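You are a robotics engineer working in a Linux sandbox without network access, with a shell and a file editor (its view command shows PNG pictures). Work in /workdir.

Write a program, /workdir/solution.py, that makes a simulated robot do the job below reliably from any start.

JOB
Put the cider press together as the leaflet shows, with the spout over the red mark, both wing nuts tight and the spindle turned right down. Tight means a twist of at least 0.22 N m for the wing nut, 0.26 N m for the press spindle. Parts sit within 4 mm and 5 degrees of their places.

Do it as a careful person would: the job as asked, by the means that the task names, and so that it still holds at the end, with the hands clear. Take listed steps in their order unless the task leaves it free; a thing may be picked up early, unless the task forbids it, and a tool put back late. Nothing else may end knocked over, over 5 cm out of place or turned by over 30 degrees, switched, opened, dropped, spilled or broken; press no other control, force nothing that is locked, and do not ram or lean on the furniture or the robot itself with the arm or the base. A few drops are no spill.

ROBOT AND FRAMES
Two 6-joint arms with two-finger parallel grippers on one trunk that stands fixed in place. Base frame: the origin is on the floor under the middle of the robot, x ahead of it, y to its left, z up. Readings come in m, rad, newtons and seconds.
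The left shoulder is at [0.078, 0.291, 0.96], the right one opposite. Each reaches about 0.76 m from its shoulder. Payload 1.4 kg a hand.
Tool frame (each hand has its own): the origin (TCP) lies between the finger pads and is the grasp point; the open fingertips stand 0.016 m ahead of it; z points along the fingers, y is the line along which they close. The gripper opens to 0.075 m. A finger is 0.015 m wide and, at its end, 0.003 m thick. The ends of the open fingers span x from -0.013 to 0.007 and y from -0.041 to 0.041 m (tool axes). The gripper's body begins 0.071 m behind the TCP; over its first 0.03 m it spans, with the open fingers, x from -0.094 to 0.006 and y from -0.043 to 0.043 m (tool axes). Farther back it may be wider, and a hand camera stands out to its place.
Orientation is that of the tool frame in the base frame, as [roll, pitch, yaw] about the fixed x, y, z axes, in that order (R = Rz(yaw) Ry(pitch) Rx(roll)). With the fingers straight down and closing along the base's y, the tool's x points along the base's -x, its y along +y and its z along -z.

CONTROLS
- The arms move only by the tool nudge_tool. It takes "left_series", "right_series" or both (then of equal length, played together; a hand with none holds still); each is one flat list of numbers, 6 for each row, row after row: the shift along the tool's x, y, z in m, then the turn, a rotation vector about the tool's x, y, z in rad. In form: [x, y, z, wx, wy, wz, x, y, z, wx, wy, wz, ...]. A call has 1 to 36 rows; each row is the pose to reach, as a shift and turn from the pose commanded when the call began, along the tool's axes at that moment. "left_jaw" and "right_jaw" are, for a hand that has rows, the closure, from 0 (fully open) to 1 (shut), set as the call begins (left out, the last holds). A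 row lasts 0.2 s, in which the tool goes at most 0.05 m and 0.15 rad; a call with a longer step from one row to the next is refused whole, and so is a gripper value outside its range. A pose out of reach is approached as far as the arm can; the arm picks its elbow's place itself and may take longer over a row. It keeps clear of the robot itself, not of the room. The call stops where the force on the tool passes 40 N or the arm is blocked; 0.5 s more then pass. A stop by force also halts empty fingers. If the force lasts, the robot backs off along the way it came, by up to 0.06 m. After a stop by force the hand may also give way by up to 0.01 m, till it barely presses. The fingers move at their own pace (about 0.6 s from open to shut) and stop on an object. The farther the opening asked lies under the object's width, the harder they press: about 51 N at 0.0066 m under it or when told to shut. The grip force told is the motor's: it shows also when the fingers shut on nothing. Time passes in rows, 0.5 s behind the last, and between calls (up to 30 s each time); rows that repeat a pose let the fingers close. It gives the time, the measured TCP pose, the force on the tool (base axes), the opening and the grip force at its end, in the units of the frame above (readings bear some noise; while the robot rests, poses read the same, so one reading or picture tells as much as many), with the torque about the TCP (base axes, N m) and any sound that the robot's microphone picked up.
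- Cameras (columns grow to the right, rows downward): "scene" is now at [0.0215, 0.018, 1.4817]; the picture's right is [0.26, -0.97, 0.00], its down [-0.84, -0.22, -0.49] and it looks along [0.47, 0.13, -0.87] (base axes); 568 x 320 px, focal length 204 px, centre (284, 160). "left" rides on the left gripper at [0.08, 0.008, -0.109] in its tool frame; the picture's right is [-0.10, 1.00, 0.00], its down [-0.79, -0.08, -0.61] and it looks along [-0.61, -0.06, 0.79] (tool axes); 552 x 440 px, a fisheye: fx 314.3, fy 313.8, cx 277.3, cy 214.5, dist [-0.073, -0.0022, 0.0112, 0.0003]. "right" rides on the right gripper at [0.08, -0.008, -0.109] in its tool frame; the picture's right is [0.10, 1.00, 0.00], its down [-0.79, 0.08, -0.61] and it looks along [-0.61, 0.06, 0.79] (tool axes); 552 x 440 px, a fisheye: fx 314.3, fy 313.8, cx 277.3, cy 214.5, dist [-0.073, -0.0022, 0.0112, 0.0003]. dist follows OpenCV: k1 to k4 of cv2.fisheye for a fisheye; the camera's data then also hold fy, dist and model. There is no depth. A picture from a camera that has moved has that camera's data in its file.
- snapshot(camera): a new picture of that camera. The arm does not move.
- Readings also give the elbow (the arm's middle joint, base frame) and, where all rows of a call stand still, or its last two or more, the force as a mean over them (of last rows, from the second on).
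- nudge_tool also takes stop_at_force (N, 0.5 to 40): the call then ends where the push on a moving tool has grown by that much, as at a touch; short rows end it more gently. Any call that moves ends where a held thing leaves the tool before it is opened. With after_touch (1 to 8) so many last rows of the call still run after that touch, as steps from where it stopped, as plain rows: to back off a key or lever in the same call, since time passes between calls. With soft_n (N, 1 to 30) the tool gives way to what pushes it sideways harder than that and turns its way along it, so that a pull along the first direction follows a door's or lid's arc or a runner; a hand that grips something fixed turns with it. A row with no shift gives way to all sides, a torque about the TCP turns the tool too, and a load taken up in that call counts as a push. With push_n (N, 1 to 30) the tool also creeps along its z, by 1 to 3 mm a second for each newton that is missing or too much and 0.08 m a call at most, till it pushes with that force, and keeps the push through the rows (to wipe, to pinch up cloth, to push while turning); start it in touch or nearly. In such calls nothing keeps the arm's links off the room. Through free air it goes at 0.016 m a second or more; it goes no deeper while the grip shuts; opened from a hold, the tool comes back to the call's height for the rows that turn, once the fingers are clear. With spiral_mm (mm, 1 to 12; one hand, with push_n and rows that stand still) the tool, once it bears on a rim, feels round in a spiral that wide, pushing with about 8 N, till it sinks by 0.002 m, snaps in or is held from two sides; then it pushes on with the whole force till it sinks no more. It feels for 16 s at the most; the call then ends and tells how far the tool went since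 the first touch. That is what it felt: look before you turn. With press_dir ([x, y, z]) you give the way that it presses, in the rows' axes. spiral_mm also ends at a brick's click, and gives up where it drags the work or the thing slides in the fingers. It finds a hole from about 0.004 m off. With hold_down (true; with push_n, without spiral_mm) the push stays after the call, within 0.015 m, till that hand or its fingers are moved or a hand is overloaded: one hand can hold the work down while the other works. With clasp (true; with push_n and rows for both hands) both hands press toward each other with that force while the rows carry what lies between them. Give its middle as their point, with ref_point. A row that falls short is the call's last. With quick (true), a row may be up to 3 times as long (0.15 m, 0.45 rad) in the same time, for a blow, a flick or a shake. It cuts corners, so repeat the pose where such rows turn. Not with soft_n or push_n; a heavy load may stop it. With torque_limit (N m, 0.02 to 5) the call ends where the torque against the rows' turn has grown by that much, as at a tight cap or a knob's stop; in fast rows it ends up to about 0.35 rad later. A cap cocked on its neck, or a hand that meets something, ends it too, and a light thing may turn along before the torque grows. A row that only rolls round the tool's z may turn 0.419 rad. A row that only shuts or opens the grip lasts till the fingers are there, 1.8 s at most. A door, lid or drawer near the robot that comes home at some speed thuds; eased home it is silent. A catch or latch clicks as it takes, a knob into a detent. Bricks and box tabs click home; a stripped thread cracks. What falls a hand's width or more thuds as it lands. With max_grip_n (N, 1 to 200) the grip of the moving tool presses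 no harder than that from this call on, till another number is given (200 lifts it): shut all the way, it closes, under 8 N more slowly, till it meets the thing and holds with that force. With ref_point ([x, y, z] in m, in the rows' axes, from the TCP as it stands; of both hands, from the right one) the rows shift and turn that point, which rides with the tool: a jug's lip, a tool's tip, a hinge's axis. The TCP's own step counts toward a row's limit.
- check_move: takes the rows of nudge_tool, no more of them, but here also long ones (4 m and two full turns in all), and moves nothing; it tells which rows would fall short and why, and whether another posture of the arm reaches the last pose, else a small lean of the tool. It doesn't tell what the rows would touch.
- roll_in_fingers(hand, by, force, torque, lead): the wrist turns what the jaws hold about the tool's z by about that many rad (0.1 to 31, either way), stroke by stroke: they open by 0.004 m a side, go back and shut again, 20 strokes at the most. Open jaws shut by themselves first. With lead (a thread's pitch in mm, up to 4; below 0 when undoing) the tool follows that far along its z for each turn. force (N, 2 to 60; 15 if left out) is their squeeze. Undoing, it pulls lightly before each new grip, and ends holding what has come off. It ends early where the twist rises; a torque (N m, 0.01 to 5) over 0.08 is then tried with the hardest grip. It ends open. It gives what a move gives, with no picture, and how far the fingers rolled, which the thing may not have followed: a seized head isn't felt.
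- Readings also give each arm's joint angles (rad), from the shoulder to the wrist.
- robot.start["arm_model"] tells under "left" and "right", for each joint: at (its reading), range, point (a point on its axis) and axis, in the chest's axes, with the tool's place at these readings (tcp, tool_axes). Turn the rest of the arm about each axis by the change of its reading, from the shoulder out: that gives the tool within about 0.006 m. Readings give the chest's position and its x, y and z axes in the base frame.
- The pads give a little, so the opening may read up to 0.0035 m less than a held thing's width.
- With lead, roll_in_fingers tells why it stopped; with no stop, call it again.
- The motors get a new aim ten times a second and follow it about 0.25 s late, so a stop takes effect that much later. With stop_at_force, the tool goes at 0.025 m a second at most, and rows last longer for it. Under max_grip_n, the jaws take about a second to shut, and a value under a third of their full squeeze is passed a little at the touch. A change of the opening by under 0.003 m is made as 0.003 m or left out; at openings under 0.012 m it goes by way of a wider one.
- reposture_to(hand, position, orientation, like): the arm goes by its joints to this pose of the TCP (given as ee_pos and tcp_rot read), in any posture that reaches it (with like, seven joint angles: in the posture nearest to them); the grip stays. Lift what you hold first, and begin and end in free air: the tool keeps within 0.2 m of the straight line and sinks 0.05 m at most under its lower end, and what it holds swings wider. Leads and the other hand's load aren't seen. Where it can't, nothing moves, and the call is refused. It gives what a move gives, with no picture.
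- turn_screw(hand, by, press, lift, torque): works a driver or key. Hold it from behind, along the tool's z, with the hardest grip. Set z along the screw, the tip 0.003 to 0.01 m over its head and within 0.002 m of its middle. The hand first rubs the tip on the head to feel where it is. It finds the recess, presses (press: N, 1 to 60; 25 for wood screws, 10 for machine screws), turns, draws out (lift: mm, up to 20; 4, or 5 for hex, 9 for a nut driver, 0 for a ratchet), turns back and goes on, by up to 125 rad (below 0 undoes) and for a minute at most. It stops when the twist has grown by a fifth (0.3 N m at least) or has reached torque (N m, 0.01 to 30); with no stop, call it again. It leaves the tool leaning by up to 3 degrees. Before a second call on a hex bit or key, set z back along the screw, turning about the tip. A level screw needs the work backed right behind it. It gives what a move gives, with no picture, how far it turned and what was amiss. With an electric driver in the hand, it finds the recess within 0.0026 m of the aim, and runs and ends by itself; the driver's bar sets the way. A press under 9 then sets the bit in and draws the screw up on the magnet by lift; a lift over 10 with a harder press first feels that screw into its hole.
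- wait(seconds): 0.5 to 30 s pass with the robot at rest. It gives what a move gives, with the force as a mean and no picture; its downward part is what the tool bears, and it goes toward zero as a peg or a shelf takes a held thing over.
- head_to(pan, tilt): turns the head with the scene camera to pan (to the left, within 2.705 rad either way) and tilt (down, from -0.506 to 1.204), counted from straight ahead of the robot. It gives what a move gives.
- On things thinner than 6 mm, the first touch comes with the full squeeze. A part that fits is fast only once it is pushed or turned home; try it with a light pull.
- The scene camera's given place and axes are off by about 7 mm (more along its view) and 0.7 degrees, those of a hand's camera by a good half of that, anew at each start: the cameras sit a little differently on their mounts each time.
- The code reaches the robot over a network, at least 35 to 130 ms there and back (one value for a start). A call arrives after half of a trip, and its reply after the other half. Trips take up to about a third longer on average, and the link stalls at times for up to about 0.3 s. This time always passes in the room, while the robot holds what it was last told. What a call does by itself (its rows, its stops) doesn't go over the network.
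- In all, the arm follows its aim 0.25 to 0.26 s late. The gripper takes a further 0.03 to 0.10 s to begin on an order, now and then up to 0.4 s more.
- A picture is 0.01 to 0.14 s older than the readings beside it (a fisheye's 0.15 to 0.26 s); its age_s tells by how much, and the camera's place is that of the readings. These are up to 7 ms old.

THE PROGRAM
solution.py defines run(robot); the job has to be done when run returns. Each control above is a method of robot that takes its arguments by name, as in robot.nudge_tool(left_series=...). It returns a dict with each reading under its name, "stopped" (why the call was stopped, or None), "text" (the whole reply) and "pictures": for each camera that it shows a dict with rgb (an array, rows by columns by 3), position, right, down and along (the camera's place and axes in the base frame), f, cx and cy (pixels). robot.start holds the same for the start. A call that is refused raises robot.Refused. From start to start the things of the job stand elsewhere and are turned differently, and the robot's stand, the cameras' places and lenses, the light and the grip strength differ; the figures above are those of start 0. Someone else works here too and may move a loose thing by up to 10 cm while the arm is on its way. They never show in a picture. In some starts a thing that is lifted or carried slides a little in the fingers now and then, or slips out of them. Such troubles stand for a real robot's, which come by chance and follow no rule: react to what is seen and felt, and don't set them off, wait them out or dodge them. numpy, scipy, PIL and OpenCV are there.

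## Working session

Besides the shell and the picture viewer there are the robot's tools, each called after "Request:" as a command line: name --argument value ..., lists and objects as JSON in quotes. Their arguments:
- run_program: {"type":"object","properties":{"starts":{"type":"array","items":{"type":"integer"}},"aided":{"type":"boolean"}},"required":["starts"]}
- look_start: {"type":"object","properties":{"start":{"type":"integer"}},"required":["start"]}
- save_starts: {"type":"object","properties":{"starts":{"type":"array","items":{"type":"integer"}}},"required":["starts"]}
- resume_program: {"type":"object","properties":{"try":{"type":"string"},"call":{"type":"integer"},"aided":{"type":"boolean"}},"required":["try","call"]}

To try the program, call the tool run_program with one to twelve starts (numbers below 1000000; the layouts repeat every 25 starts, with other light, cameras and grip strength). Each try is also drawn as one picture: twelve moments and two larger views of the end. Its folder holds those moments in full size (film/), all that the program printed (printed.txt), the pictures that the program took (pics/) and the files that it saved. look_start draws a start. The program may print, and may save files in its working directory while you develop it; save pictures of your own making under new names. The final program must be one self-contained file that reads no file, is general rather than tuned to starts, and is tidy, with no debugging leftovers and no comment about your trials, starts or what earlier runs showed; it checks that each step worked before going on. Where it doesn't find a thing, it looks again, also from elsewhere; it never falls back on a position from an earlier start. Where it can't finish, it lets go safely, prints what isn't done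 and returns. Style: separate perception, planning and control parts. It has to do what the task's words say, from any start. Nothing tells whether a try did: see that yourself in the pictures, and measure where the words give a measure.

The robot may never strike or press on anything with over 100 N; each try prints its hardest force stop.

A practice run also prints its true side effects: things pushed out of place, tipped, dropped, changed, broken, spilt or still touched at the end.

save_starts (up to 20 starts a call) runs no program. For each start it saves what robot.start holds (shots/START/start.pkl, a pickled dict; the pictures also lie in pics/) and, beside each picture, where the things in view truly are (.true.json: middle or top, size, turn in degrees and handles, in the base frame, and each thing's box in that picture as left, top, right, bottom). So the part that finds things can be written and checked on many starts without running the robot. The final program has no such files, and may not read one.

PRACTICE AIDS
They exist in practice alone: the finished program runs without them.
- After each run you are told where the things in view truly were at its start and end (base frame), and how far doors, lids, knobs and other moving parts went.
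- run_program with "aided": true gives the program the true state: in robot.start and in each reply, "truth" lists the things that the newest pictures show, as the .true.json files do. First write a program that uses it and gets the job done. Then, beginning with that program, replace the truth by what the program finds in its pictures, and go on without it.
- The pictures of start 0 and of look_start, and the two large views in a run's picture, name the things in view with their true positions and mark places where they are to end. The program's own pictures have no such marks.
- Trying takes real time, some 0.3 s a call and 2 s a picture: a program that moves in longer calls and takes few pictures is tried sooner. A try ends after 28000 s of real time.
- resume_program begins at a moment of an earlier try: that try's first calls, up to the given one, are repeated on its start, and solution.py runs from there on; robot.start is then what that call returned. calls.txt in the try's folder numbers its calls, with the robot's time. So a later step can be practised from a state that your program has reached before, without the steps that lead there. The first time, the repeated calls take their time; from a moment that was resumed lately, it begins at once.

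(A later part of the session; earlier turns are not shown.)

```bash
cd /workdir && sed -n 250,478p src/30_planning.py; cat src/40_control.py
```

```text
    def shortlist(self, grasps, cost, count):
        """Good grasps, spread over all that work, and their costs."""
        order = np.argsort(cost + self.rng.uniform(0, 0.7, len(cost)))[:count]
        order = order[np.isfinite(cost[order])]
        return select(grasps, order), cost[order]

    def best_move(self, body, picks, poses, rise):
        """The cheapest way to bring the body to each of the poses: its cost, and the move."""
        costs, moves = np.full(len(poses), np.inf), [None] * len(poses)
        for side, (grasps, cost) in picks.items():
            total = cost + self.rate_grasps(side, body, grasps, poses, rise)
            for i in np.flatnonzero(total.min(1, initial=np.inf) < costs):
                costs[i], moves[i] = total[i].min(), Move(side, select(grasps, total[i].argmin()), poses[i], False)
        return costs, moves

    def on_table(self, body, poses):
        """Whether the body would lie on a part of the table that is surely there."""
        points = apply(poses, body.shape.bulk)[..., :2]
        return np.all([(points @ edge[:2]).max(-1) + edge[2] < 0 for edge in self.world.table()], 0)

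    def free_spots(self, body, count):
        """Poses in which the body would lie clear of everything."""
        lies = lies_of(body.kind)[:None if body.kind == "spindle" or tilt_of(self.world.place_of(body)) > 0.5 else 1]
        lies = np.vstack([lies, lies[1:] @ turn(EZ, np.pi)])
        x, y, yaw = self.rng.uniform([0.24, -0.3, -np.pi], [0.6, 0.5, np.pi], (3000, 3)).T
        poses = upright(x, y, TABLE, yaw) @ self.rng.choice(lies, len(x))
        poses = poses[self.on_table(body, poses)]
        free = np.minimum(self.body_room(body, poses), 0.04)
        order = np.argsort(-free + self.rng.uniform(0, 0.015, len(free)))
        return poses[order[free[order] > 0.012][:count]]

    def prospects(self, body, spots):
        """For each spot, the cost of taking the body on from there; if nothing will do, the nearer spots cost less."""
        with self.at_turn_of(body):
            grasps, (goals, entry) = grasps_of(body.kind), seats(self.world, body)
            few = select(grasps, self.rng.permutation(len(grasps.cost))[:12000 // len(goals)])
            onward = {side: self.shortlist(few, self.rate_grasps(side, body, few, goals, entry + HOVER).min(0) + few.cost, 60)
                      for side in self.world.arms}
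            cost = self.best_move(body, onward, spots, LIFT)[0]
            if cost.min() > 2 * GOOD:
                anyhow = dict.fromkeys(self.world.arms, self.shortlist(few, few.cost + GOOD, 150))
                cost = np.minimum(cost, self.best_move(body, anyhow, spots, LIFT)[0])
        middles = apply(spots, body.shape.middle)[:, 0]
        return np.minimum(cost, 20 * (1 + np.min([norm(middles - arm.base) for arm in self.world.arms.values()], 0)))

    def picks(self, body, rise=LIFT):
        """For each hand, the cost of taking the body up by each of its grasps."""
        grasps = grasps_of(body.kind)
        return {side: self.rate_grasps(side, body, grasps, body.pose[None], rise)[0] + grasps.cost for side in self.world.arms}

    def transfer(self, body):
        """The next move of the body: straight to a seat, or to a spot from which it gets there. None if there is none."""
        grasps, (goals, entry) = grasps_of(body.kind), seats(self.world, body)
        here = self.picks(body, entry + HOVER if body.fitted else LIFT)
        picks = {side: self.shortlist(grasps, cost, 4000 // len(goals)) for side, cost in here.items()}
        costs, moves = self.best_move(body, picks, goals, entry + HOVER)
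        best, move = costs.min(), moves[costs.argmin()]
        move = move and move._replace(final=True)
        if best < GOOD or not np.isfinite(list(here.values())).any():
            return move
        spots = self.free_spots(body, 200)
        first, moves = self.best_move(body, {side: self.shortlist(grasps, cost, 60) for side, cost in here.items()}, spots, LIFT)
        usable = np.flatnonzero(np.isfinite(first))
        total = 0.3 * first[usable] + self.prospects(body, spots[usable]) + 0.5 if len(usable) else [np.inf]
        return moves[usable[np.argmin(total)]] if np.min(total) < best else move

    def best_place(self, body, grasp, poses, rise):
        """Which of the poses suits the body as it now sits in the hand; None if the hand gets it to none."""
        cost = self.rate_grasps(body.hand, body, held_as(body, grasp), poses, rise, 0.2)[:, 0]
        cost += 0.3 * gap(poses, self.world.place_of(body))[1]
        if body.kind in THREADS:
            cost -= 0.3 * self.runs(body.hand, body, held_as(body, grasp, len(poses)), poses, np.pi / 2)[0]
        return cost.argmin() if np.isfinite(cost).any() else None

    # ---- hauls: short ways in a loose grasp, for things that lie badly

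    def loose_grasps(self, side, body, least_ease=1.0):
        """Grasps, askew ones too, into which the hand comes down from straight above; the best first."""
        pinches, arm, count = pinches_of(body.kind), self.world.arms[side], 80000
        low, high = np.array([(-4, 0.003, 0.009, -0.4, -0.4), (4, 0.013, 0.016, 0.4, 0.4)])
        index, draws = self.rng.integers(len(pinches.cost), size=count), self.rng.uniform(low, high, (count, 5))
        draws[:, 3:] *= self.rng.random((count, 1))
        tools = body.pose @ varied(select(pinches, index), *draws.T).pose
        best = np.flatnonzero((tools[:, 2, 2] < -0.3) & (arm.ideal_joints(tools)[1] > 0))[:2500]
        for scatter in (0, 0.1, 0.04, 0.02):
            index, draws = index[best], draws[best]
            draws = np.clip(draws + scatter * self.rng.normal(0, [1.2, 0.02, 0.02, 0.8, 0.8], draws.shape), low, high)
            grasps = varied(select(pinches, index), *draws.T)
            if not len(index):
                return grasps
            ease, cost = self.judge(side, shift(z=np.array([0, 0.012, LIFT])) @ (body.pose @ grasps.pose)[:, None], grasps.opening, [])
            ease = np.minimum(ease, 2 + hand_room(body.shape, grasps.pose, grasps.opening - 0.006) / 0.0005)
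            order = np.argsort(0.3 * np.minimum(cost + grasps.cost, 20) - np.minimum(ease, 2))
            best = order[:40].repeat(15)
        return select(grasps, order[ease[order] > least_ease][:60])

    def barred(self, body):
        """Whether the hands will hardly get at the body once its turn has come."""
        with self.at_turn_of(body):
            return not (np.isfinite(list(self.picks(body).values())).any()
                        or any(len(self.loose_grasps(side, body, 1.5).cost) for side in self.world.arms))

    def hauls(self, side, body, count=1500):
        """Ways by which a hand can drag the body, or hop it, to a free spot; with the grasps and the costs."""
        grasps = self.loose_grasps(side, body)
        if not len(grasps.cost):
            return []
        grasps = select(grasps, self.rng.integers(len(grasps.cost), size=count))
        x, y, yaw = self.rng.uniform([-0.15, -0.15, -1.2], [0.05, 0.15, 1.2], (count, 3)).T[..., None] * np.r_[0, 0:1:9j, 1]
        rise = np.where((grasps.cost < WEAK) & (self.rng.random(count) < 0.6), HOP, 0.002)
        ways = body.level_axes @ upright(x, y, np.outer(rise, np.r_[0, [1] * 9, 0]), yaw) @ inv(body.level_axes)
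        tools = ways @ (body.pose @ grasps.pose)[:, None]
        cost = self.rate(side, np.hstack([tools, shift(z=LIFT) @ tools[:, -1:]]), grasps.opening, [body])
        cost += 0.5 * grasps.cost + 5 * np.hypot(x, y)[:, -1] + 0.5 * np.abs(yaw[:, -1])
        good = np.flatnonzero(np.isfinite(cost) & self.on_table(body, ways[:, -1] @ body.pose))[:400]
        room = self.body_room(body, ways[good] @ body.pose) if len(good) else np.zeros((0, 1))
        good = good[(room.min(1) > np.minimum(room[:, 0] - 0.001, 0.004)) & (room[:, -1] > 0.008)][:80]
        return [(Haul(side, select(grasps, i), ways[i]), cost[i]) for i in good]

    def haul(self, body):
        """The haul that leaves the body best placed; None if there is none."""
        found = [entry for side in self.world.arms for entry in self.hauls(side, body)]
        if not found:
            return None
        hauls, costs = zip(*found)
        return hauls[np.argmin(0.5 * np.array(costs) + self.prospects(body, np.array([h.way[-1] for h in hauls]) @ body.pose))]

    def nudge(self, body, goal):
        """The haul that shifts a part of the press to a pose close by; None if there is none."""
        found = [(grasps.cost[0], Haul(side, select(grasps, 0), np.array([np.eye(4), goal @ inv(body.pose)])))
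                 for side in self.world.arms for grasps in [self.loose_grasps(side, body, 1.5)] if len(grasps.cost)]
        return min(found, key=lambda entry: entry[0])[1] if found else None

    # ---- screws

    def runs(self, side, body, grasps, poses, most, least_ease=1.0):
        """For each grasp of a screw at its pose, how far the hand turns it clockwise, and that stroke's cost."""
        steps, total = np.full(len(grasps.pose), -1), np.zeros(len(grasps.pose))
        left = np.arange(len(steps))
        for step in range(int(most / STEP) + 1):
            tools = (poses @ screwed(body.kind, step * STEP) @ grasps.pose)[left]
            cost = self.rate(side, np.stack([tools, shift(z=CLEAR) @ tools], 1), grasps.opening[left], [body], least_ease)
            left, cost = left[np.isfinite(cost)], cost[np.isfinite(cost)]
            steps[left], total[left] = step, total[left] + cost
        return steps * STEP, total / np.maximum(steps + 1, 1) + grasps.cost

    def stroke(self, body, most, busy):
        """The best hand, grasp and angle for turning a screw on; the hand that is already busy there is preferred."""
        grasps, found = twists_of(body.kind), []
        for side in self.world.arms:
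            runs, costs = self.runs(side, body, grasps, plumb(body.pose), most)
            merit = np.where(runs > 0, 2 * np.log(np.maximum(runs, STEP)) - costs + 2 * (side == busy), -np.inf)
            found.append((merit.max(), side, select(grasps, merit.argmax()), runs[merit.argmax()]))
        if max(found)[0] == -np.inf:
            raise Trouble(f"no hand can turn the {body.kind}")
        return max(found)[1:]


class Route:
    """The search for a way of one arm that is clear of everything. A vessel in the hand stays upright."""

    WEIGHTS = np.array([0.55, 0.55, 0.4, 0.28, 0.2, 0.14])      # about how far the hand moves for each joint's turn

    def __init__(self, planner, side, goal, opening):
        self.planner, self.side, self.opening, self.rng = planner, side, opening, planner.rng
        self.arm, self.load = planner.world.arms[side], planner.world.load(side)
        self.level = self.load is not None and self.load.kind in VESSELS
        self.ends = np.array([planner.world.joints[side], goal])
        self.end_room = planner.clearance(side, self.ends, opening, self.load)
        self.end_tools = self.arm.true_chain(self.ends)[-1]
        self.berth = 0.016          # the room that the way keeps, once it is away from its ends

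    def _way(self, a, b):
        """The free beginning of the straight way from a to b, and whether that is all of it."""
        q = np.linspace(a, b, int(100 * np.abs(b - a) @ self.WEIGHTS) + 3)
        tools = self.arm.true_chain(q)[-1]
        distance, angle = gap(tools[:, None], self.end_tools)
        needed = np.minimum((self.end_room - 0.002 + 7 * self.berth * (distance + 0.1 * angle)).min(1), self.berth)
        good = self.planner.clearance(self.side, q, self.opening, self.load) > needed
        if self.level:
            good &= tilt_of(tools @ self.load.pose) < tilt_of(self.end_tools @ self.load.pose).max() + 0.2
        return (q[1:], True) if good[1:].all() else (q[1:max(1, good[1:].argmin() - 1)], False)

    def _waypoints(self, count):
        share = np.clip(self.rng.uniform(-0.6, 1.6, count), 0, 1)[:, None]
        q = self.ends[0] + share * (self.ends[1] - self.ends[0])
        scale = self.rng.uniform(0.1, 1, (count, 1))
        if self.level:
            poses = self.arm.true_chain(q)[-1] @ self.load.pose
            moved = poses[:, :3, 3] + scale * (self.rng.normal(0, 0.08, (count, 3)) + [0, 0, 0.1])
            yaw = yaw_of(poses) + scale[:, 0] ** 2 * self.rng.normal(0, 1.2, count)
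            q, margin = self.arm.joints(upright(*moved.T, yaw) @ inv(self.load.pose), 1)
        else:
            q = q + scale * (self.rng.normal(0, [0.25, 0.25, 0.25, 0.3, 0.25, 0.3], (count, 6)) - [0, 0.2, 0.1, 0, 0, 0])
            margin = self.arm.ideal_joints(self.arm.chain(q)[-1])[1]
        q = q[margin > 0.03]
        return q[self.planner.clearance(self.side, q, self.opening, self.load) > self.berth / 2]

    def _grow(self, tree, target):
        """Extends the nearest path of the tree toward the target."""
        path = min(tree, key=lambda path: np.abs(path[-1] - target) @ self.WEIGHTS)
        way, whole = self._way(path[-1], target)
        if len(way):
            tree.append(np.vstack([path, way]))
        return np.vstack([path, way]), whole

    def _shorten(self, path):
        for _ in range(25):
            i, j = np.sort(np.clip(self.rng.integers(-len(path) // 4, len(path) * 5 // 4, 2), 0, len(path) - 1))
            way, whole = self._way(path[i], path[j])
            if whole and len(way) < j - i:
                path = np.vstack([path[:i + 1], way, path[j + 1:]])
        return path

    def find(self):
        """Closely spaced joint angles from here to the goal. Where no wide way is found, a narrower one will do."""
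        trees = [[self.ends[:1]], [self.ends[1:]]]
        for self.berth, count in ((0.016, 120), (0.01, 300), (0.006, 1500)):
            way, whole = self._way(*self.ends)
            if whole:
                return way
            for i, waypoint in enumerate(self._waypoints(count * (1 + 2 * self.level))):
                one, _ = self._grow(trees[i % 2], waypoint)
                other, whole = self._grow(trees[1 - i % 2], one[-1])
                if whole:
                    path = np.vstack([one, other[-2::-1]])
                    return self._shorten(path[::-1] if i % 2 else path)[1:]
        raise Trouble(f"no free way for the {self.side} arm")


# ======================================================================== control

class Hand:
    """One arm with its gripper and camera. Poses are true ones, unless they are called readings or aims."""

    def __init__(self, robot, world, side):
        self.robot, self.world, self.side = robot, world, side
        self.arm = world.arms[side]
        self._read(robot.start)
        self.aim = self.reading
        self.field = Picture(robot.start["pictures"][side])     # later marks what the camera sees past the open fingers
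        self.nominal_mount = inv(self.reading) @ self.field.given

    @property
    def tool(self):
        return self.world.tool(self.side)

    @property
    def joints(self):
        return self.world.joints[self.side]

    def _read(self, reply):
        def value(name):
            return np.array(reply[f"{self.side}_{name}"], float)

        self.reply = reply
        self.reading = pose(Rotation.from_euler("xyz", value("tcp_rot")).as_matrix(), value("ee_pos"))
        self.force, self.moment, self.opening = value("force"), value("moment"), float(value("gripper_width"))
        self.world.arm_moved(self.side, self.arm.ideal_joints(self.reading)[0], self.opening)

    def readings_for(self, T):
        q, margin = self.arm.joints(T)
        if np.min(margin) < 0:
            raise Trouble(f"a pose is out of the {self.side} arm's reach")
        return self.arm.chain(q)[-1]

    def send(self, aims, opening=None, **options):
        """Runs through the aims, one a row. Returns why the robot stopped, or None."""
        if opening is not None:
            options[f"{self.side}_jaw"] = float(np.clip(1 - opening / OPEN, 0, 1))
        for first in range(0, len(aims), 36):
            part = np.asarray(aims[first:first + 36])
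            options[f"{self.side}_series"] = to_twist(inv(self.aim) @ part).ravel().tolist()
            try:
                self._read(self.robot.nudge_tool(**options))
            except self.robot.Refused as refusal:
                raise Trouble(f"a move was refused: {refusal}") from None
            distance, angle = gap(part[-1], self.reading)
            astray = distance > 0.025 or angle > 0.3
            self.aim = self.reading if self.reply["stopped"] or astray else part[-1]
            load = self.world.load(self.side)
            if load and ("left the tool" in (self.reply["stopped"] or "") or self.opening < load.width - 0.008):
                self.world.put(load, self.world.place_of(load))
                raise Trouble(f"the {load.kind} slipped out of the fingers", load)
            if self.reply["stopped"] or astray:
                return self.reply["stopped"] or "the arm fell short"
        return None

    def paced(self, aims, speed, rests=1):
        """Picks rows from closely spaced aims: at most that many m a row, with a gentle start and end."""
        aims = np.concatenate([self.aim[None], aims])
        distance, angle = gap(aims[:-1], aims[1:])
        progress = np.r_[0, np.cumsum(np.maximum(distance / speed, angle / min(4 * speed, 0.12)))]
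        count = int(np.ceil(progress[-1])) + (progress[-1] > 0.4) or 1
        steps = np.minimum(np.minimum(np.arange(count), np.arange(count)[::-1]) + 1, 2)
        rows = []
        for at in np.cumsum(steps) / steps.sum() * progress[-1]:
            i = min(np.searchsorted(progress, at, "right"), len(aims) - 1)
            rows.append(between(aims[i - 1], aims[i], min(1, (at - progress[i - 1]) / (progress[i] - progress[i - 1] + 1e-12))))
        return rows + [aims[-1]] * rests

    def travel(self, path, speed=0.04, opening=None):
        """Goes through closely spaced joint angles in free air."""
        stopped = self.send(self.paced(self.arm.chain(path)[-1], speed), opening)
        if stopped:
            raise Trouble(f"the {self.side} arm was stopped on its way: {stopped}")
        self.trim()

    def trim(self):
        """In free air, what the reading is off the aim is partly sag or drift; this takes it into account."""
        self.aim = between(self.aim, self.reading, 0.6)

    def follow(self, poses, speed, **options):
        """Goes through closely spaced poses. Returns why the robot stopped, or None."""
        return self.send(self.paced(self.readings_for(poses), speed), **options)

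    def slide(self, T, speed=0.01, **options):
        """Goes straight to a pose. Returns why the robot stopped, or None."""
        aims = between(self.aim, self.readings_for(T), np.linspace(0, 1, 11)[1:])
        return self.send(self.paced(aims, speed), **options)

    def glide(self, T, speed=0.015, tolerance=np.inf, about=(0, 0, 0)):
        """Goes straight to a pose through free air, and corrects until a point of the tool is near enough."""
        for _ in range(3):
            stopped = self.slide(T, speed)
            miss = norm(apply(self.tool, about) - apply(T, about))
            if stopped or min(miss, gap(self.tool, T)[0]) > tolerance + 0.005:
                raise Trouble(f"the {self.side} hand met something")
            self.trim()
            if miss < tolerance:
                break

    def grip(self, opening):
        self.send([self.aim], opening)

    def release(self, opening):
        """Stops pressing on what the held thing touches, so that the hand doesn't jump, and opens."""
        self.send([self.reading] * 2)
        self.grip(opening)

    def back_off(self, *ways):
        """Goes by the first of these shifts that is within reach, or by as much of it as is."""
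        for share, way in itertools.product((1, 0.6, 0.3), ways):
            T = pose(p=share * way) @ self.tool
            if self.arm.joints(T)[1] > 0.01:
                self.slide(T, 0.012)
                return self.trim()

    def look(self):
        picture = Picture(self.robot.snapshot(camera=self.side)["pictures"][self.side])
        self.reading = picture.given @ inv(self.nominal_mount)
        self.world.arm_moved(self.side, self.arm.ideal_joints(self.reading)[0], self.opening)
        return picture

    def learn_mount(self, pictures):
        mount = self.world.mounts[self.side] = find_mount(self.side, self.nominal_mount, [self.field] + pictures)
        self.field.leave_out(gripper_shape(OPEN), mount, 0.0015)
        self.field.usable = cv2.erode(self.field.usable.astype(np.uint8), np.ones((35, 35))) > 0
```

```bash
cd /workdir && cat src/50_job.py
```

```text
# ======================================================================== the job

NEAR_HANDS = np.array([(0.43, -0.03), (0.3, 0.48)])     # the middle and the half axes of the area that is searched first
CREEP = 2.2 * DEG       # the block is laid this far clockwise, as it creeps the other way under the pad
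STRAIGHTENED = dict(board=["basket"], block=["basket", "board"], beam=["block"], spindle=["block"])     # before which step


class Assembly:
    """The steps of the job, each checked by the cameras before the next begins."""

    SNUG, TIGHT = 0.17, 0.4         # the twists, in N m, at which quick and slow strokes end

    def __init__(self, robot):
        self.robot, self.world = robot, World()
        self.hands = {side: Hand(robot, self.world, side) for side in self.world.arms}
        self.finder, self.planner = Finder(self.world), Planner(self.world)
        self.busy, self.grasp = "left", None

    # ---- getting about and looking

    def go(self, hand, T, opening=None):
        q, margin = hand.arm.joints(T)
        if margin < 0:
            raise Trouble(f"a pose is out of the {hand.side} arm's reach")
        route = Route(self.planner, hand.side, q, hand.opening if opening is None else opening)
        path = route.find()
        hand.travel(path, min(2.5 * route.berth, 0.025 if route.load else 0.04), opening)

    def park(self, hand):
        T = hand.arm.overhead(0.22, 0.5 * hand.arm.sign, 1.06)
        if gap(hand.tool, T)[0] > 0.05:
            self.go(hand, T, OPEN)

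    def use(self, side):
        """The hand of that side, with the other one out of its way."""
        for hand in self.hands.values():
            if hand.side != side:
                self.park(hand)
        self.busy = side
        return self.hands[side]

    def picture(self, hand):
        picture = hand.look()
        picture.leave_out(gripper_shape(hand.opening), self.world.mounts[hand.side], 0.0015)
        return picture

    def look(self, hand, *expected, picture=None):
        """Learns from a picture, and makes sure that the things are about where they are expected."""
        self.world.observe(hand.side, picture or self.picture(hand), expected)
        for body in expected:
            if body.support is not None and body.support < World.AGREES:
                raise Trouble(f"the {body.kind} isn't where it should be", body)

    # ---- finding the things

    def get_ready(self):
        """Takes both hands out of the head camera's view, and finds the tall things with it."""
        for hand in self.hands.values():
            x, y, z = hand.tool[:3, 3]
            hand.travel(np.linspace(hand.joints, hand.arm.joints(hand.arm.overhead(x, y, max(z, 1.04)))[0], 20), opening=OPEN)
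        for hand in self.hands.values():
            first = hand.look()
            self.park(hand)
            hand.learn_mount([first, hand.look()])
        for pan, tilt in ((0.15, 1.0), (0.0, 0.9), (0.35, 1.15), (-0.15, 1.1)):
            self.robot.head_to(pan=pan, tilt=tilt)
            self.robot.wait(seconds=0.5)
            self.finder.search("scene", Picture(self.robot.snapshot(camera="scene")["pictures"]["scene"]))
            if self.world["frame"].pose is not None and self.world["leaflet"].pose is not None:
                return
        raise Trouble("the frame and the leaflet aren't both to be seen")

    def survey(self, around, reach, first=()):
        """Looks from one place after another, first with the hands named, until each thing is found from two places."""
        spots = grid(WORKPLACE, 0.03, TABLE + 0.015).reshape(-1, 3)
        hope, taken = 0.01 + np.exp(-norm((spots[:, :2] - around[:2]) / reach) ** 4), []
        for count in range(24):
            unsure = [body for body in self.world.bodies if not body.sure]
            if count >= len(first) and not unsure:
                return
            sides = first[count:count + 1] or list(self.hands)
            aims = {body: (not body.sure) + 0.05 * bool(first[count:]) for body in self.world.known()[:-1]}
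            if first[count:] and first[count] not in first[:count]:
                aims[self.world["frame"]] = 10
            X = np.vstack([spots] + [apply(body.pose, body.shape.marks) for body in aims])
            weights = np.concatenate([hope / hope.sum() * sum(body.pose is None for body in unsure)]
                                     + [np.full(len(body.shape.marks), aim / len(body.shape.marks)) for body, aim in aims.items()])
            worth, side, T = max(self.planner.viewpoint(side, self.hands[side].field, X, weights * (1 + 0.4 * (side == self.busy)),
                                                        taken, 1.0 if first[count:] else 0.88) for side in sides)
            if T is None:
                break
            hand = self.use(side)
            self.go(hand, T, OPEN)
            picture = self.picture(hand)
            self.finder.search(side, picture)
            taken.append(picture.pose[:3, 3])
            hope *= 1 - 0.9 * self.planner.sight(hand.field, picture.pose[None], spots, hidden=True)[0]
        raise Trouble("not found: " + ", ".join(body.kind for body in self.world.bodies if not body.sure))

    # ---- taking and placing

    def reach_for(self, hand, body, grasp, approach):
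        """Takes the open hand to the body; approach(share) is its pose with that share of the way in still to go."""
        self.go(hand, approach(1), grasp.opening)
        self.world.shake(body, resting(0.001, 0.02))
        self.look(hand, body)
        if self.planner.rate(hand.side, approach(np.array([0, 0.5]))[None], grasp.opening, [body], 0.3)[0] == np.inf:
            raise Trouble(f"the {body.kind} calls for another grasp")
        self.grasp = grasp
        hand.glide(approach(0.5))
        hand.glide(approach(0), 0.008, 0.002)
        self.look(hand, body)
        if gap(hand.tool, approach(0))[0] > 0.0015:
            hand.glide(approach(0), tolerance=0.0015)

    def pinch(self, hand, body, grasp, play=0.0035):
        hand.grip(0)
        if abs(hand.opening - grasp.width + 0.001) > play:
            raise Trouble(f"the fingers didn't get the {body.kind}", body)

    def pick(self, hand, body, grasp):
        rise = seats(self.world, body)[1] + HOVER if body.fitted else LIFT
        self.reach_for(hand, body, grasp, lambda share: body.pose @ grasp.pose @ shift(z=-BACK * share))
        self.pinch(hand, body, grasp)
        self.world.take(body, hand.side, grasp)
        hand.glide(shift(z=rise) @ hand.tool, 0.008)
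        self.look(hand, body)

    def haul(self, body, haul):
        """Takes the body a short way as it lies, along with what lies on it."""
        hand, grasp, parts = self.use(haul.side), haul.grasp, self.world.parts()
        self.reach_for(hand, body, grasp, lambda share: shift(z=LIFT * share) @ body.pose @ grasp.pose)
        self.pinch(hand, body, grasp, 0.0035 + 0.15 * grasp.width)
        before = hand.tool
        hand.follow(np.vstack([between(A, B, np.arange(1, 5) / 4) for A, B in itertools.pairwise(haul.way @ before)]), 0.01)
        moved = hand.tool @ inv(before)
        moved = upright(*apply(moved, body.level_axes[:3, 3])[:2], body.level_axes[2, 3], yaw_of(moved)) @ inv(body.level_axes)
        hand.release(grasp.opening)
        hand.back_off(LIFT * EZ)
        self.grasp = None
        riders = [other for other in parts if body.fitted and other.fitted and other.kind in STACK[STACK.index(body.kind) + 1:]]
        for other in [body] + riders:
            self.world.lay(other, moved @ other.pose, resting(0.002, 0.05))
        self.look(hand, body)

    def bring(self, hand, body, goal, tolerance):
        hand.glide(goal @ inv(body.pose), 0.005, tolerance, body.pose[:3, 3])

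    def line_up(self, hand, body, goal, height, aside=np.zeros(3)):
        """Holds the body that far above its goal, until a picture shows that it is lined up."""
        for _ in range(5):
            self.bring(hand, body, pose(p=aside + height * EZ) @ goal(), 0.001)
            self.look(hand, body)
            if norm((self.world.place_of(body) - goal())[:2, 3] - aside[:2]) < 0.0009:
                break

    def enters(self, hand, body, goal, entry, aside):
        """Lowers the body a little into its way in, a board also past the other one, and tells whether it went."""
        start = pose(p=aside + max(entry - (0.0095 if body.kind == "board" else 0.006), 0) * EZ) @ goal()
        hand.slide(start @ inv(body.pose), 0.003)
        self.world.slide(body, 0.0005, 0.02)
        self.look(hand, body)
        ends = apply(self.world.place_of(body), body.shape.bulk) - apply(start, body.shape.bulk)
        return ends[:, 2].max() < 0.0035

    def seat(self, hand, body):
        """Brings the held body into the press. Tells whether the hand can reach its seat as it holds it."""
        frame = self.world["frame"]
        for attempt in range(4):
            poses, entry = seats(self.world, body)
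            index = self.planner.best_place(body, self.grasp, poses, entry + HOVER)
            if index is None:
                return False

            def goal():
                return seats(self.world, body)[0][index] @ turn(EZ, -CREEP * (body.kind == "block"))

            self.go(hand, shift(z=entry + HOVER) @ goal() @ inv(body.pose))
            self.world.slide(body, 0.0005, 0.015)
            self.look(hand, body, frame)
            aside = 0.0008 * bool(attempt) * apply(turn(EZ, 2.1 * attempt), EX)
            self.line_up(hand, body, goal, entry + 0.003, aside)
            if entry < 0.004 or self.enters(hand, body, goal, entry, aside):
                break
            hand.glide(shift(z=HOVER) @ hand.tool, 0.005)
            self.world.jostle(0.001)
            self.look(hand, body, frame)
        else:
            return False
        if body.kind in ("pan", "basket", "board"):
            self.line_up(hand, body, goal, 0.002)
        hand.slide(shift(z=-0.0025 if body.kind in THREADS else -0.0015) @ goal() @ inv(body.pose), 0.005)
        rest = goal()
        if body.kind in THREADS:
            run = self.planner.runs(hand.side, body, held_as(body, self.grasp), plumb(self.world.place_of(body)), np.pi)[0][0]
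            if run > STEP:
                rest = rest @ screwed(body.kind, self.twist(hand, body, run, 0.025, self.SNUG, 0.002)[0])
        self.let_go(hand, body, rest, frame)
        return True

    def set_aside(self, hand, body, spot=None):
        """Lays the held body on the table, at the given spot if the hand gets it there."""
        if spot is None or self.planner.best_place(body, self.grasp, spot[None], LIFT) is None:
            spots = self.planner.free_spots(body, 300)
            index = self.planner.best_place(body, self.grasp, spots, LIFT)
            if index is None:
                raise Trouble(f"no place to put the {body.kind} down")
            spot = spots[index]
        self.go(hand, shift(z=LIFT) @ spot @ inv(body.pose))
        self.look(hand, body)
        hand.glide(shift(z=0.004) @ spot @ inv(body.pose), 0.008)
        hand.slide(shift(z=-0.0015) @ spot @ inv(body.pose), 0.005)
        self.let_go(hand, body, spot)

    def let_go(self, hand, body, rest, base=None):
        """Opens the fingers, draws them back, and looks whether the body has come to rest as it should or lies askew."""
        world, left = self.world, self.world.place_of(body)
        world.put(body, left)
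        hand.release(self.grasp.opening)
        hand.back_off(-BACK * hand.tool[:3, 2])
        world.jostle(0.0007 if base else 0.0)
        picture = self.picture(hand)
        if base and body.kind in THREADS:
            self.find_on_thread(hand, picture, body, rest, np.zeros(1))
        else:
            world.lay(body, shift(*(left - rest)[:2, 3]) @ rest, resting(0.0015, 0.03, 0.0005, 0.005), base)
        world.doubt(hand.side, picture, body, [0.003, 0.003, 0.003, 0.1, 0.1, 0.05])
        for other in world.parts() if base else ():
            if other.fitted and other.kind in STACK:
                world.doubt(hand.side, picture, other, resting(0.002, 0.002 / other.shape.radius))
        body.fitted, self.grasp = base is not None, None
        self.look(hand, body, *([base] if base else []), picture=picture)

    def strays(self, body, distance):
        """Whether the body lies farther than that from its seat, or too high, tilted or turned."""
        miss = to_twist(inv(nearest_seat(self.world, body)) @ body.pose)
        return norm(miss[:2]) > distance or miss[2] > 0.002 or norm(miss[3:5]) > 0.06 or abs(miss[5]) > 0.058

    def sits(self, body):
        """Whether the body was seen in its seat."""
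        return body.fitted and body.support is not None and not self.strays(body, 0.0022)

    def carry(self, body):
        """One move of the body: into the press if it can be had so, or else to a spot from which it can."""
        move = self.planner.transfer(body)
        if move is None:
            haul = None if body.fitted else self.planner.haul(body)
            if haul is None:
                raise Trouble(f"no hand gets at the {body.kind}")
            return self.haul(body, haul)
        hand = self.use(move.side)
        self.pick(hand, body, move.grasp)
        if not (move.final and self.seat(hand, body)):
            self.set_aside(hand, body, None if move.final else move.goal)

    # ---- screws

    def twist(self, hand, body, angle, speed, limit, push=0.0):
        """Turns the pinched screw clockwise. Returns by how much, and whether the twist reached the limit."""
        axis, before = plumb(self.world.place_of(body)), hand.tool
        share = np.linspace(0, 1, 25)[1:]
        way = shift(z=-push * np.minimum(8 * share, 1)) @ axis @ screwed(body.kind, share * angle) @ inv(axis) @ before
        stopped = hand.follow(way, speed, torque_limit=limit)
        return angle / 2 + wrap(-yaw_of(hand.tool @ inv(before)) - angle / 2), "torque grew" in (stopped or "")

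    def find_on_thread(self, hand, picture, body, likely, turns):
        """Starts a screw from its likely pose, or from another height and one of these turns if that fits better."""
        heights = np.arange(likely[2, 3], TABLE + THREADS[body.kind].home - 0.002, -0.003)
        poses = [upright(*likely[:2, 3], z, yaw_of(likely) + angle) for z in heights for angle in turns]
        self.world.choose(hand.side, picture, body, poses or [likely], resting(0.0006, 0.1, 0.0012, 0.005), self.world["frame"])

    def see_screw(self, hand, body):
        """Looks at a screw on its thread; if it isn't turned as expected, tries all the ways it could be."""
        picture = self.picture(hand)
        self.world.observe(hand.side, picture, [self.world["frame"]])
        if body.support is not None and body.support < World.AGREES + 0.1:
            self.find_on_thread(hand, picture, body, nearest_seat(self.world, body), np.arange(10) * np.pi / 10)
            self.look(hand, body, picture=picture)

    def stroke(self, body, most, speed, limit, push):
        """Pinches the screw, turns it as far as the arm or the limit lets, and lets go."""
        side, grasp, run = self.planner.stroke(body, most, self.busy)
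        hand = self.use(side)
        self.go(hand, shift(z=CLEAR) @ plumb(body.pose) @ grasp.pose, grasp.opening)
        self.see_screw(hand, body)
        self.grasp = grasp
        hand.glide(plumb(body.pose) @ grasp.pose, 0.008, 0.0012)
        self.pinch(hand, body, grasp)
        turned, firm = self.twist(hand, body, run - 0.03, speed, limit, push)
        held = abs(hand.opening - grasp.width + 0.001) < 0.0035
        hand.grip(grasp.opening)
        hand.back_off(CLEAR * EZ)
        self.grasp = None
        after = plumb(body.pose) @ screwed(body.kind, turned)
        after[:2, 3] = nearest_seat(self.world, body)[:2, 3]
        self.world.put(body, after, resting(0.0004, 0.06 if held else 0.3, 0.0008, 0.004), self.world["frame"])
        self.world.jostle(0.00005)
        return turned, firm and held

    def screw_down(self, body):
        """Turns the screw till it is home and holds against the full twist. Tells whether it does."""
        thread, total, snug = THREADS[body.kind], 0.0, False
        most = 2 * np.pi * (3 + (body.pose[2, 3] - TABLE - thread.home) / thread.pitch)
        for _ in range(80):
            if snug:
                turned, firm = self.stroke(body, 0.9, 0.008, self.TIGHT, 0.0)
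            else:
                turned, firm = self.stroke(body, 3.4, 0.035, self.SNUG, 0.0025 if total < 7 else 0.0005)
            total += turned
            if snug and firm and body.pose[2, 3] - TABLE < thread.home + 0.003:
                return True
            snug = firm
            if total > most and not firm:
                return False
        raise Trouble(f"the {body.kind} doesn't get tight")

    # ---- the whole

    def free_hands(self):
        """Puts down what a hand holds, or else draws the hand away from what it was at."""
        hand = self.hands[self.busy]
        if self.world.load(hand.side):
            self.set_aside(hand, self.world.load(hand.side))
        elif self.grasp:
            hand.grip(self.grasp.opening)
            hand.back_off(-BACK * hand.tool[:3, 2], LIFT * EZ)
        self.grasp = None

    def recover(self):
        """Frees the hands, and finds what is lost."""
        self.free_hands()
        lost = [body for body in self.world.known() if not body.sure]
        if lost:
            around = lost[0].pose[:3, 3]
            for body in lost:
                self.finder.forget(body)
            self.survey(around, 0.13)
        elif not all(body.sure for body in self.world.bodies):
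            self.survey(*NEAR_HANDS)

    def keep_at(self, task, body):
        """Takes the task up again and again, clearing up after each trouble, till it tells that it is done."""
        self.planner.shunned.clear()
        for _ in range(12):
            try:
                self.recover()
                if task(body):
                    return
            except Trouble as trouble:
                print(f"Trying again: {trouble}.")
                self.planner.shunned.append(self.hands[self.busy].tool)
                for lost in trouble.lost:
                    lost.sure = False
        raise Trouble(f"the {body.kind} didn't get into its place")

    def fit(self, body):
        """Brings the part into its seat, and tightens a screw. One that has missed its thread is put on anew."""
        if not self.sits(body):
            self.carry(body)
        if not self.sits(body):
            return False
        if body.kind not in THREADS or self.screw_down(body):
            return True
        self.carry(body)
        return False

    def fetch(self, body):
        """Hauls a later part nearer, if a hand gets at it now."""
        haul = self.planner.haul(body)
        if haul:
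            self.haul(body, haul)
        return True

    def straighten(self, body):
        """Shifts a part of the stack back into its seat, if it has been moved and a hand gets at it."""
        goal = nearest_seat(self.world, body) @ turn(EZ, -0.5 * CREEP * (body.kind == "block"))
        haul = self.planner.nudge(body, goal) if self.strays(body, 0.003) else None
        if haul:
            self.haul(body, haul)
        return haul is None

    def withdraw(self):
        for step in [self.free_hands] + [functools.partial(self.park, hand) for hand in self.hands.values()]:
            try:
                step()
            except Trouble as trouble:
                print(f"While withdrawing: {trouble}.")

    def build(self):
        parts = self.world.parts()
        steps = list(parts)
        try:
            self.get_ready()
            self.survey(*NEAR_HANDS, ["right"] * 3 + ["left"] * 3)
            self.world.table()
            barred = steps[1:]
            while steps:
                barred = [body for body in barred if body is not steps[0] and self.planner.barred(body)]
                for body in barred:
                    self.keep_at(self.fetch, body)
                for body in parts:
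                    if body.fitted and body.kind in STRAIGHTENED.get(steps[0].kind, ()):
                        self.keep_at(self.straighten, body)
                self.keep_at(self.fit, steps[0])
                steps.pop(0)
            print("The press is put together, and both nuts and the spindle are tight.")
        except Trouble as trouble:
            print(f"Giving up: {trouble}. Not done: {', '.join(body.kind for body in steps)}.")
        self.withdraw()


def run(robot):
    Assembly(robot).build()
```

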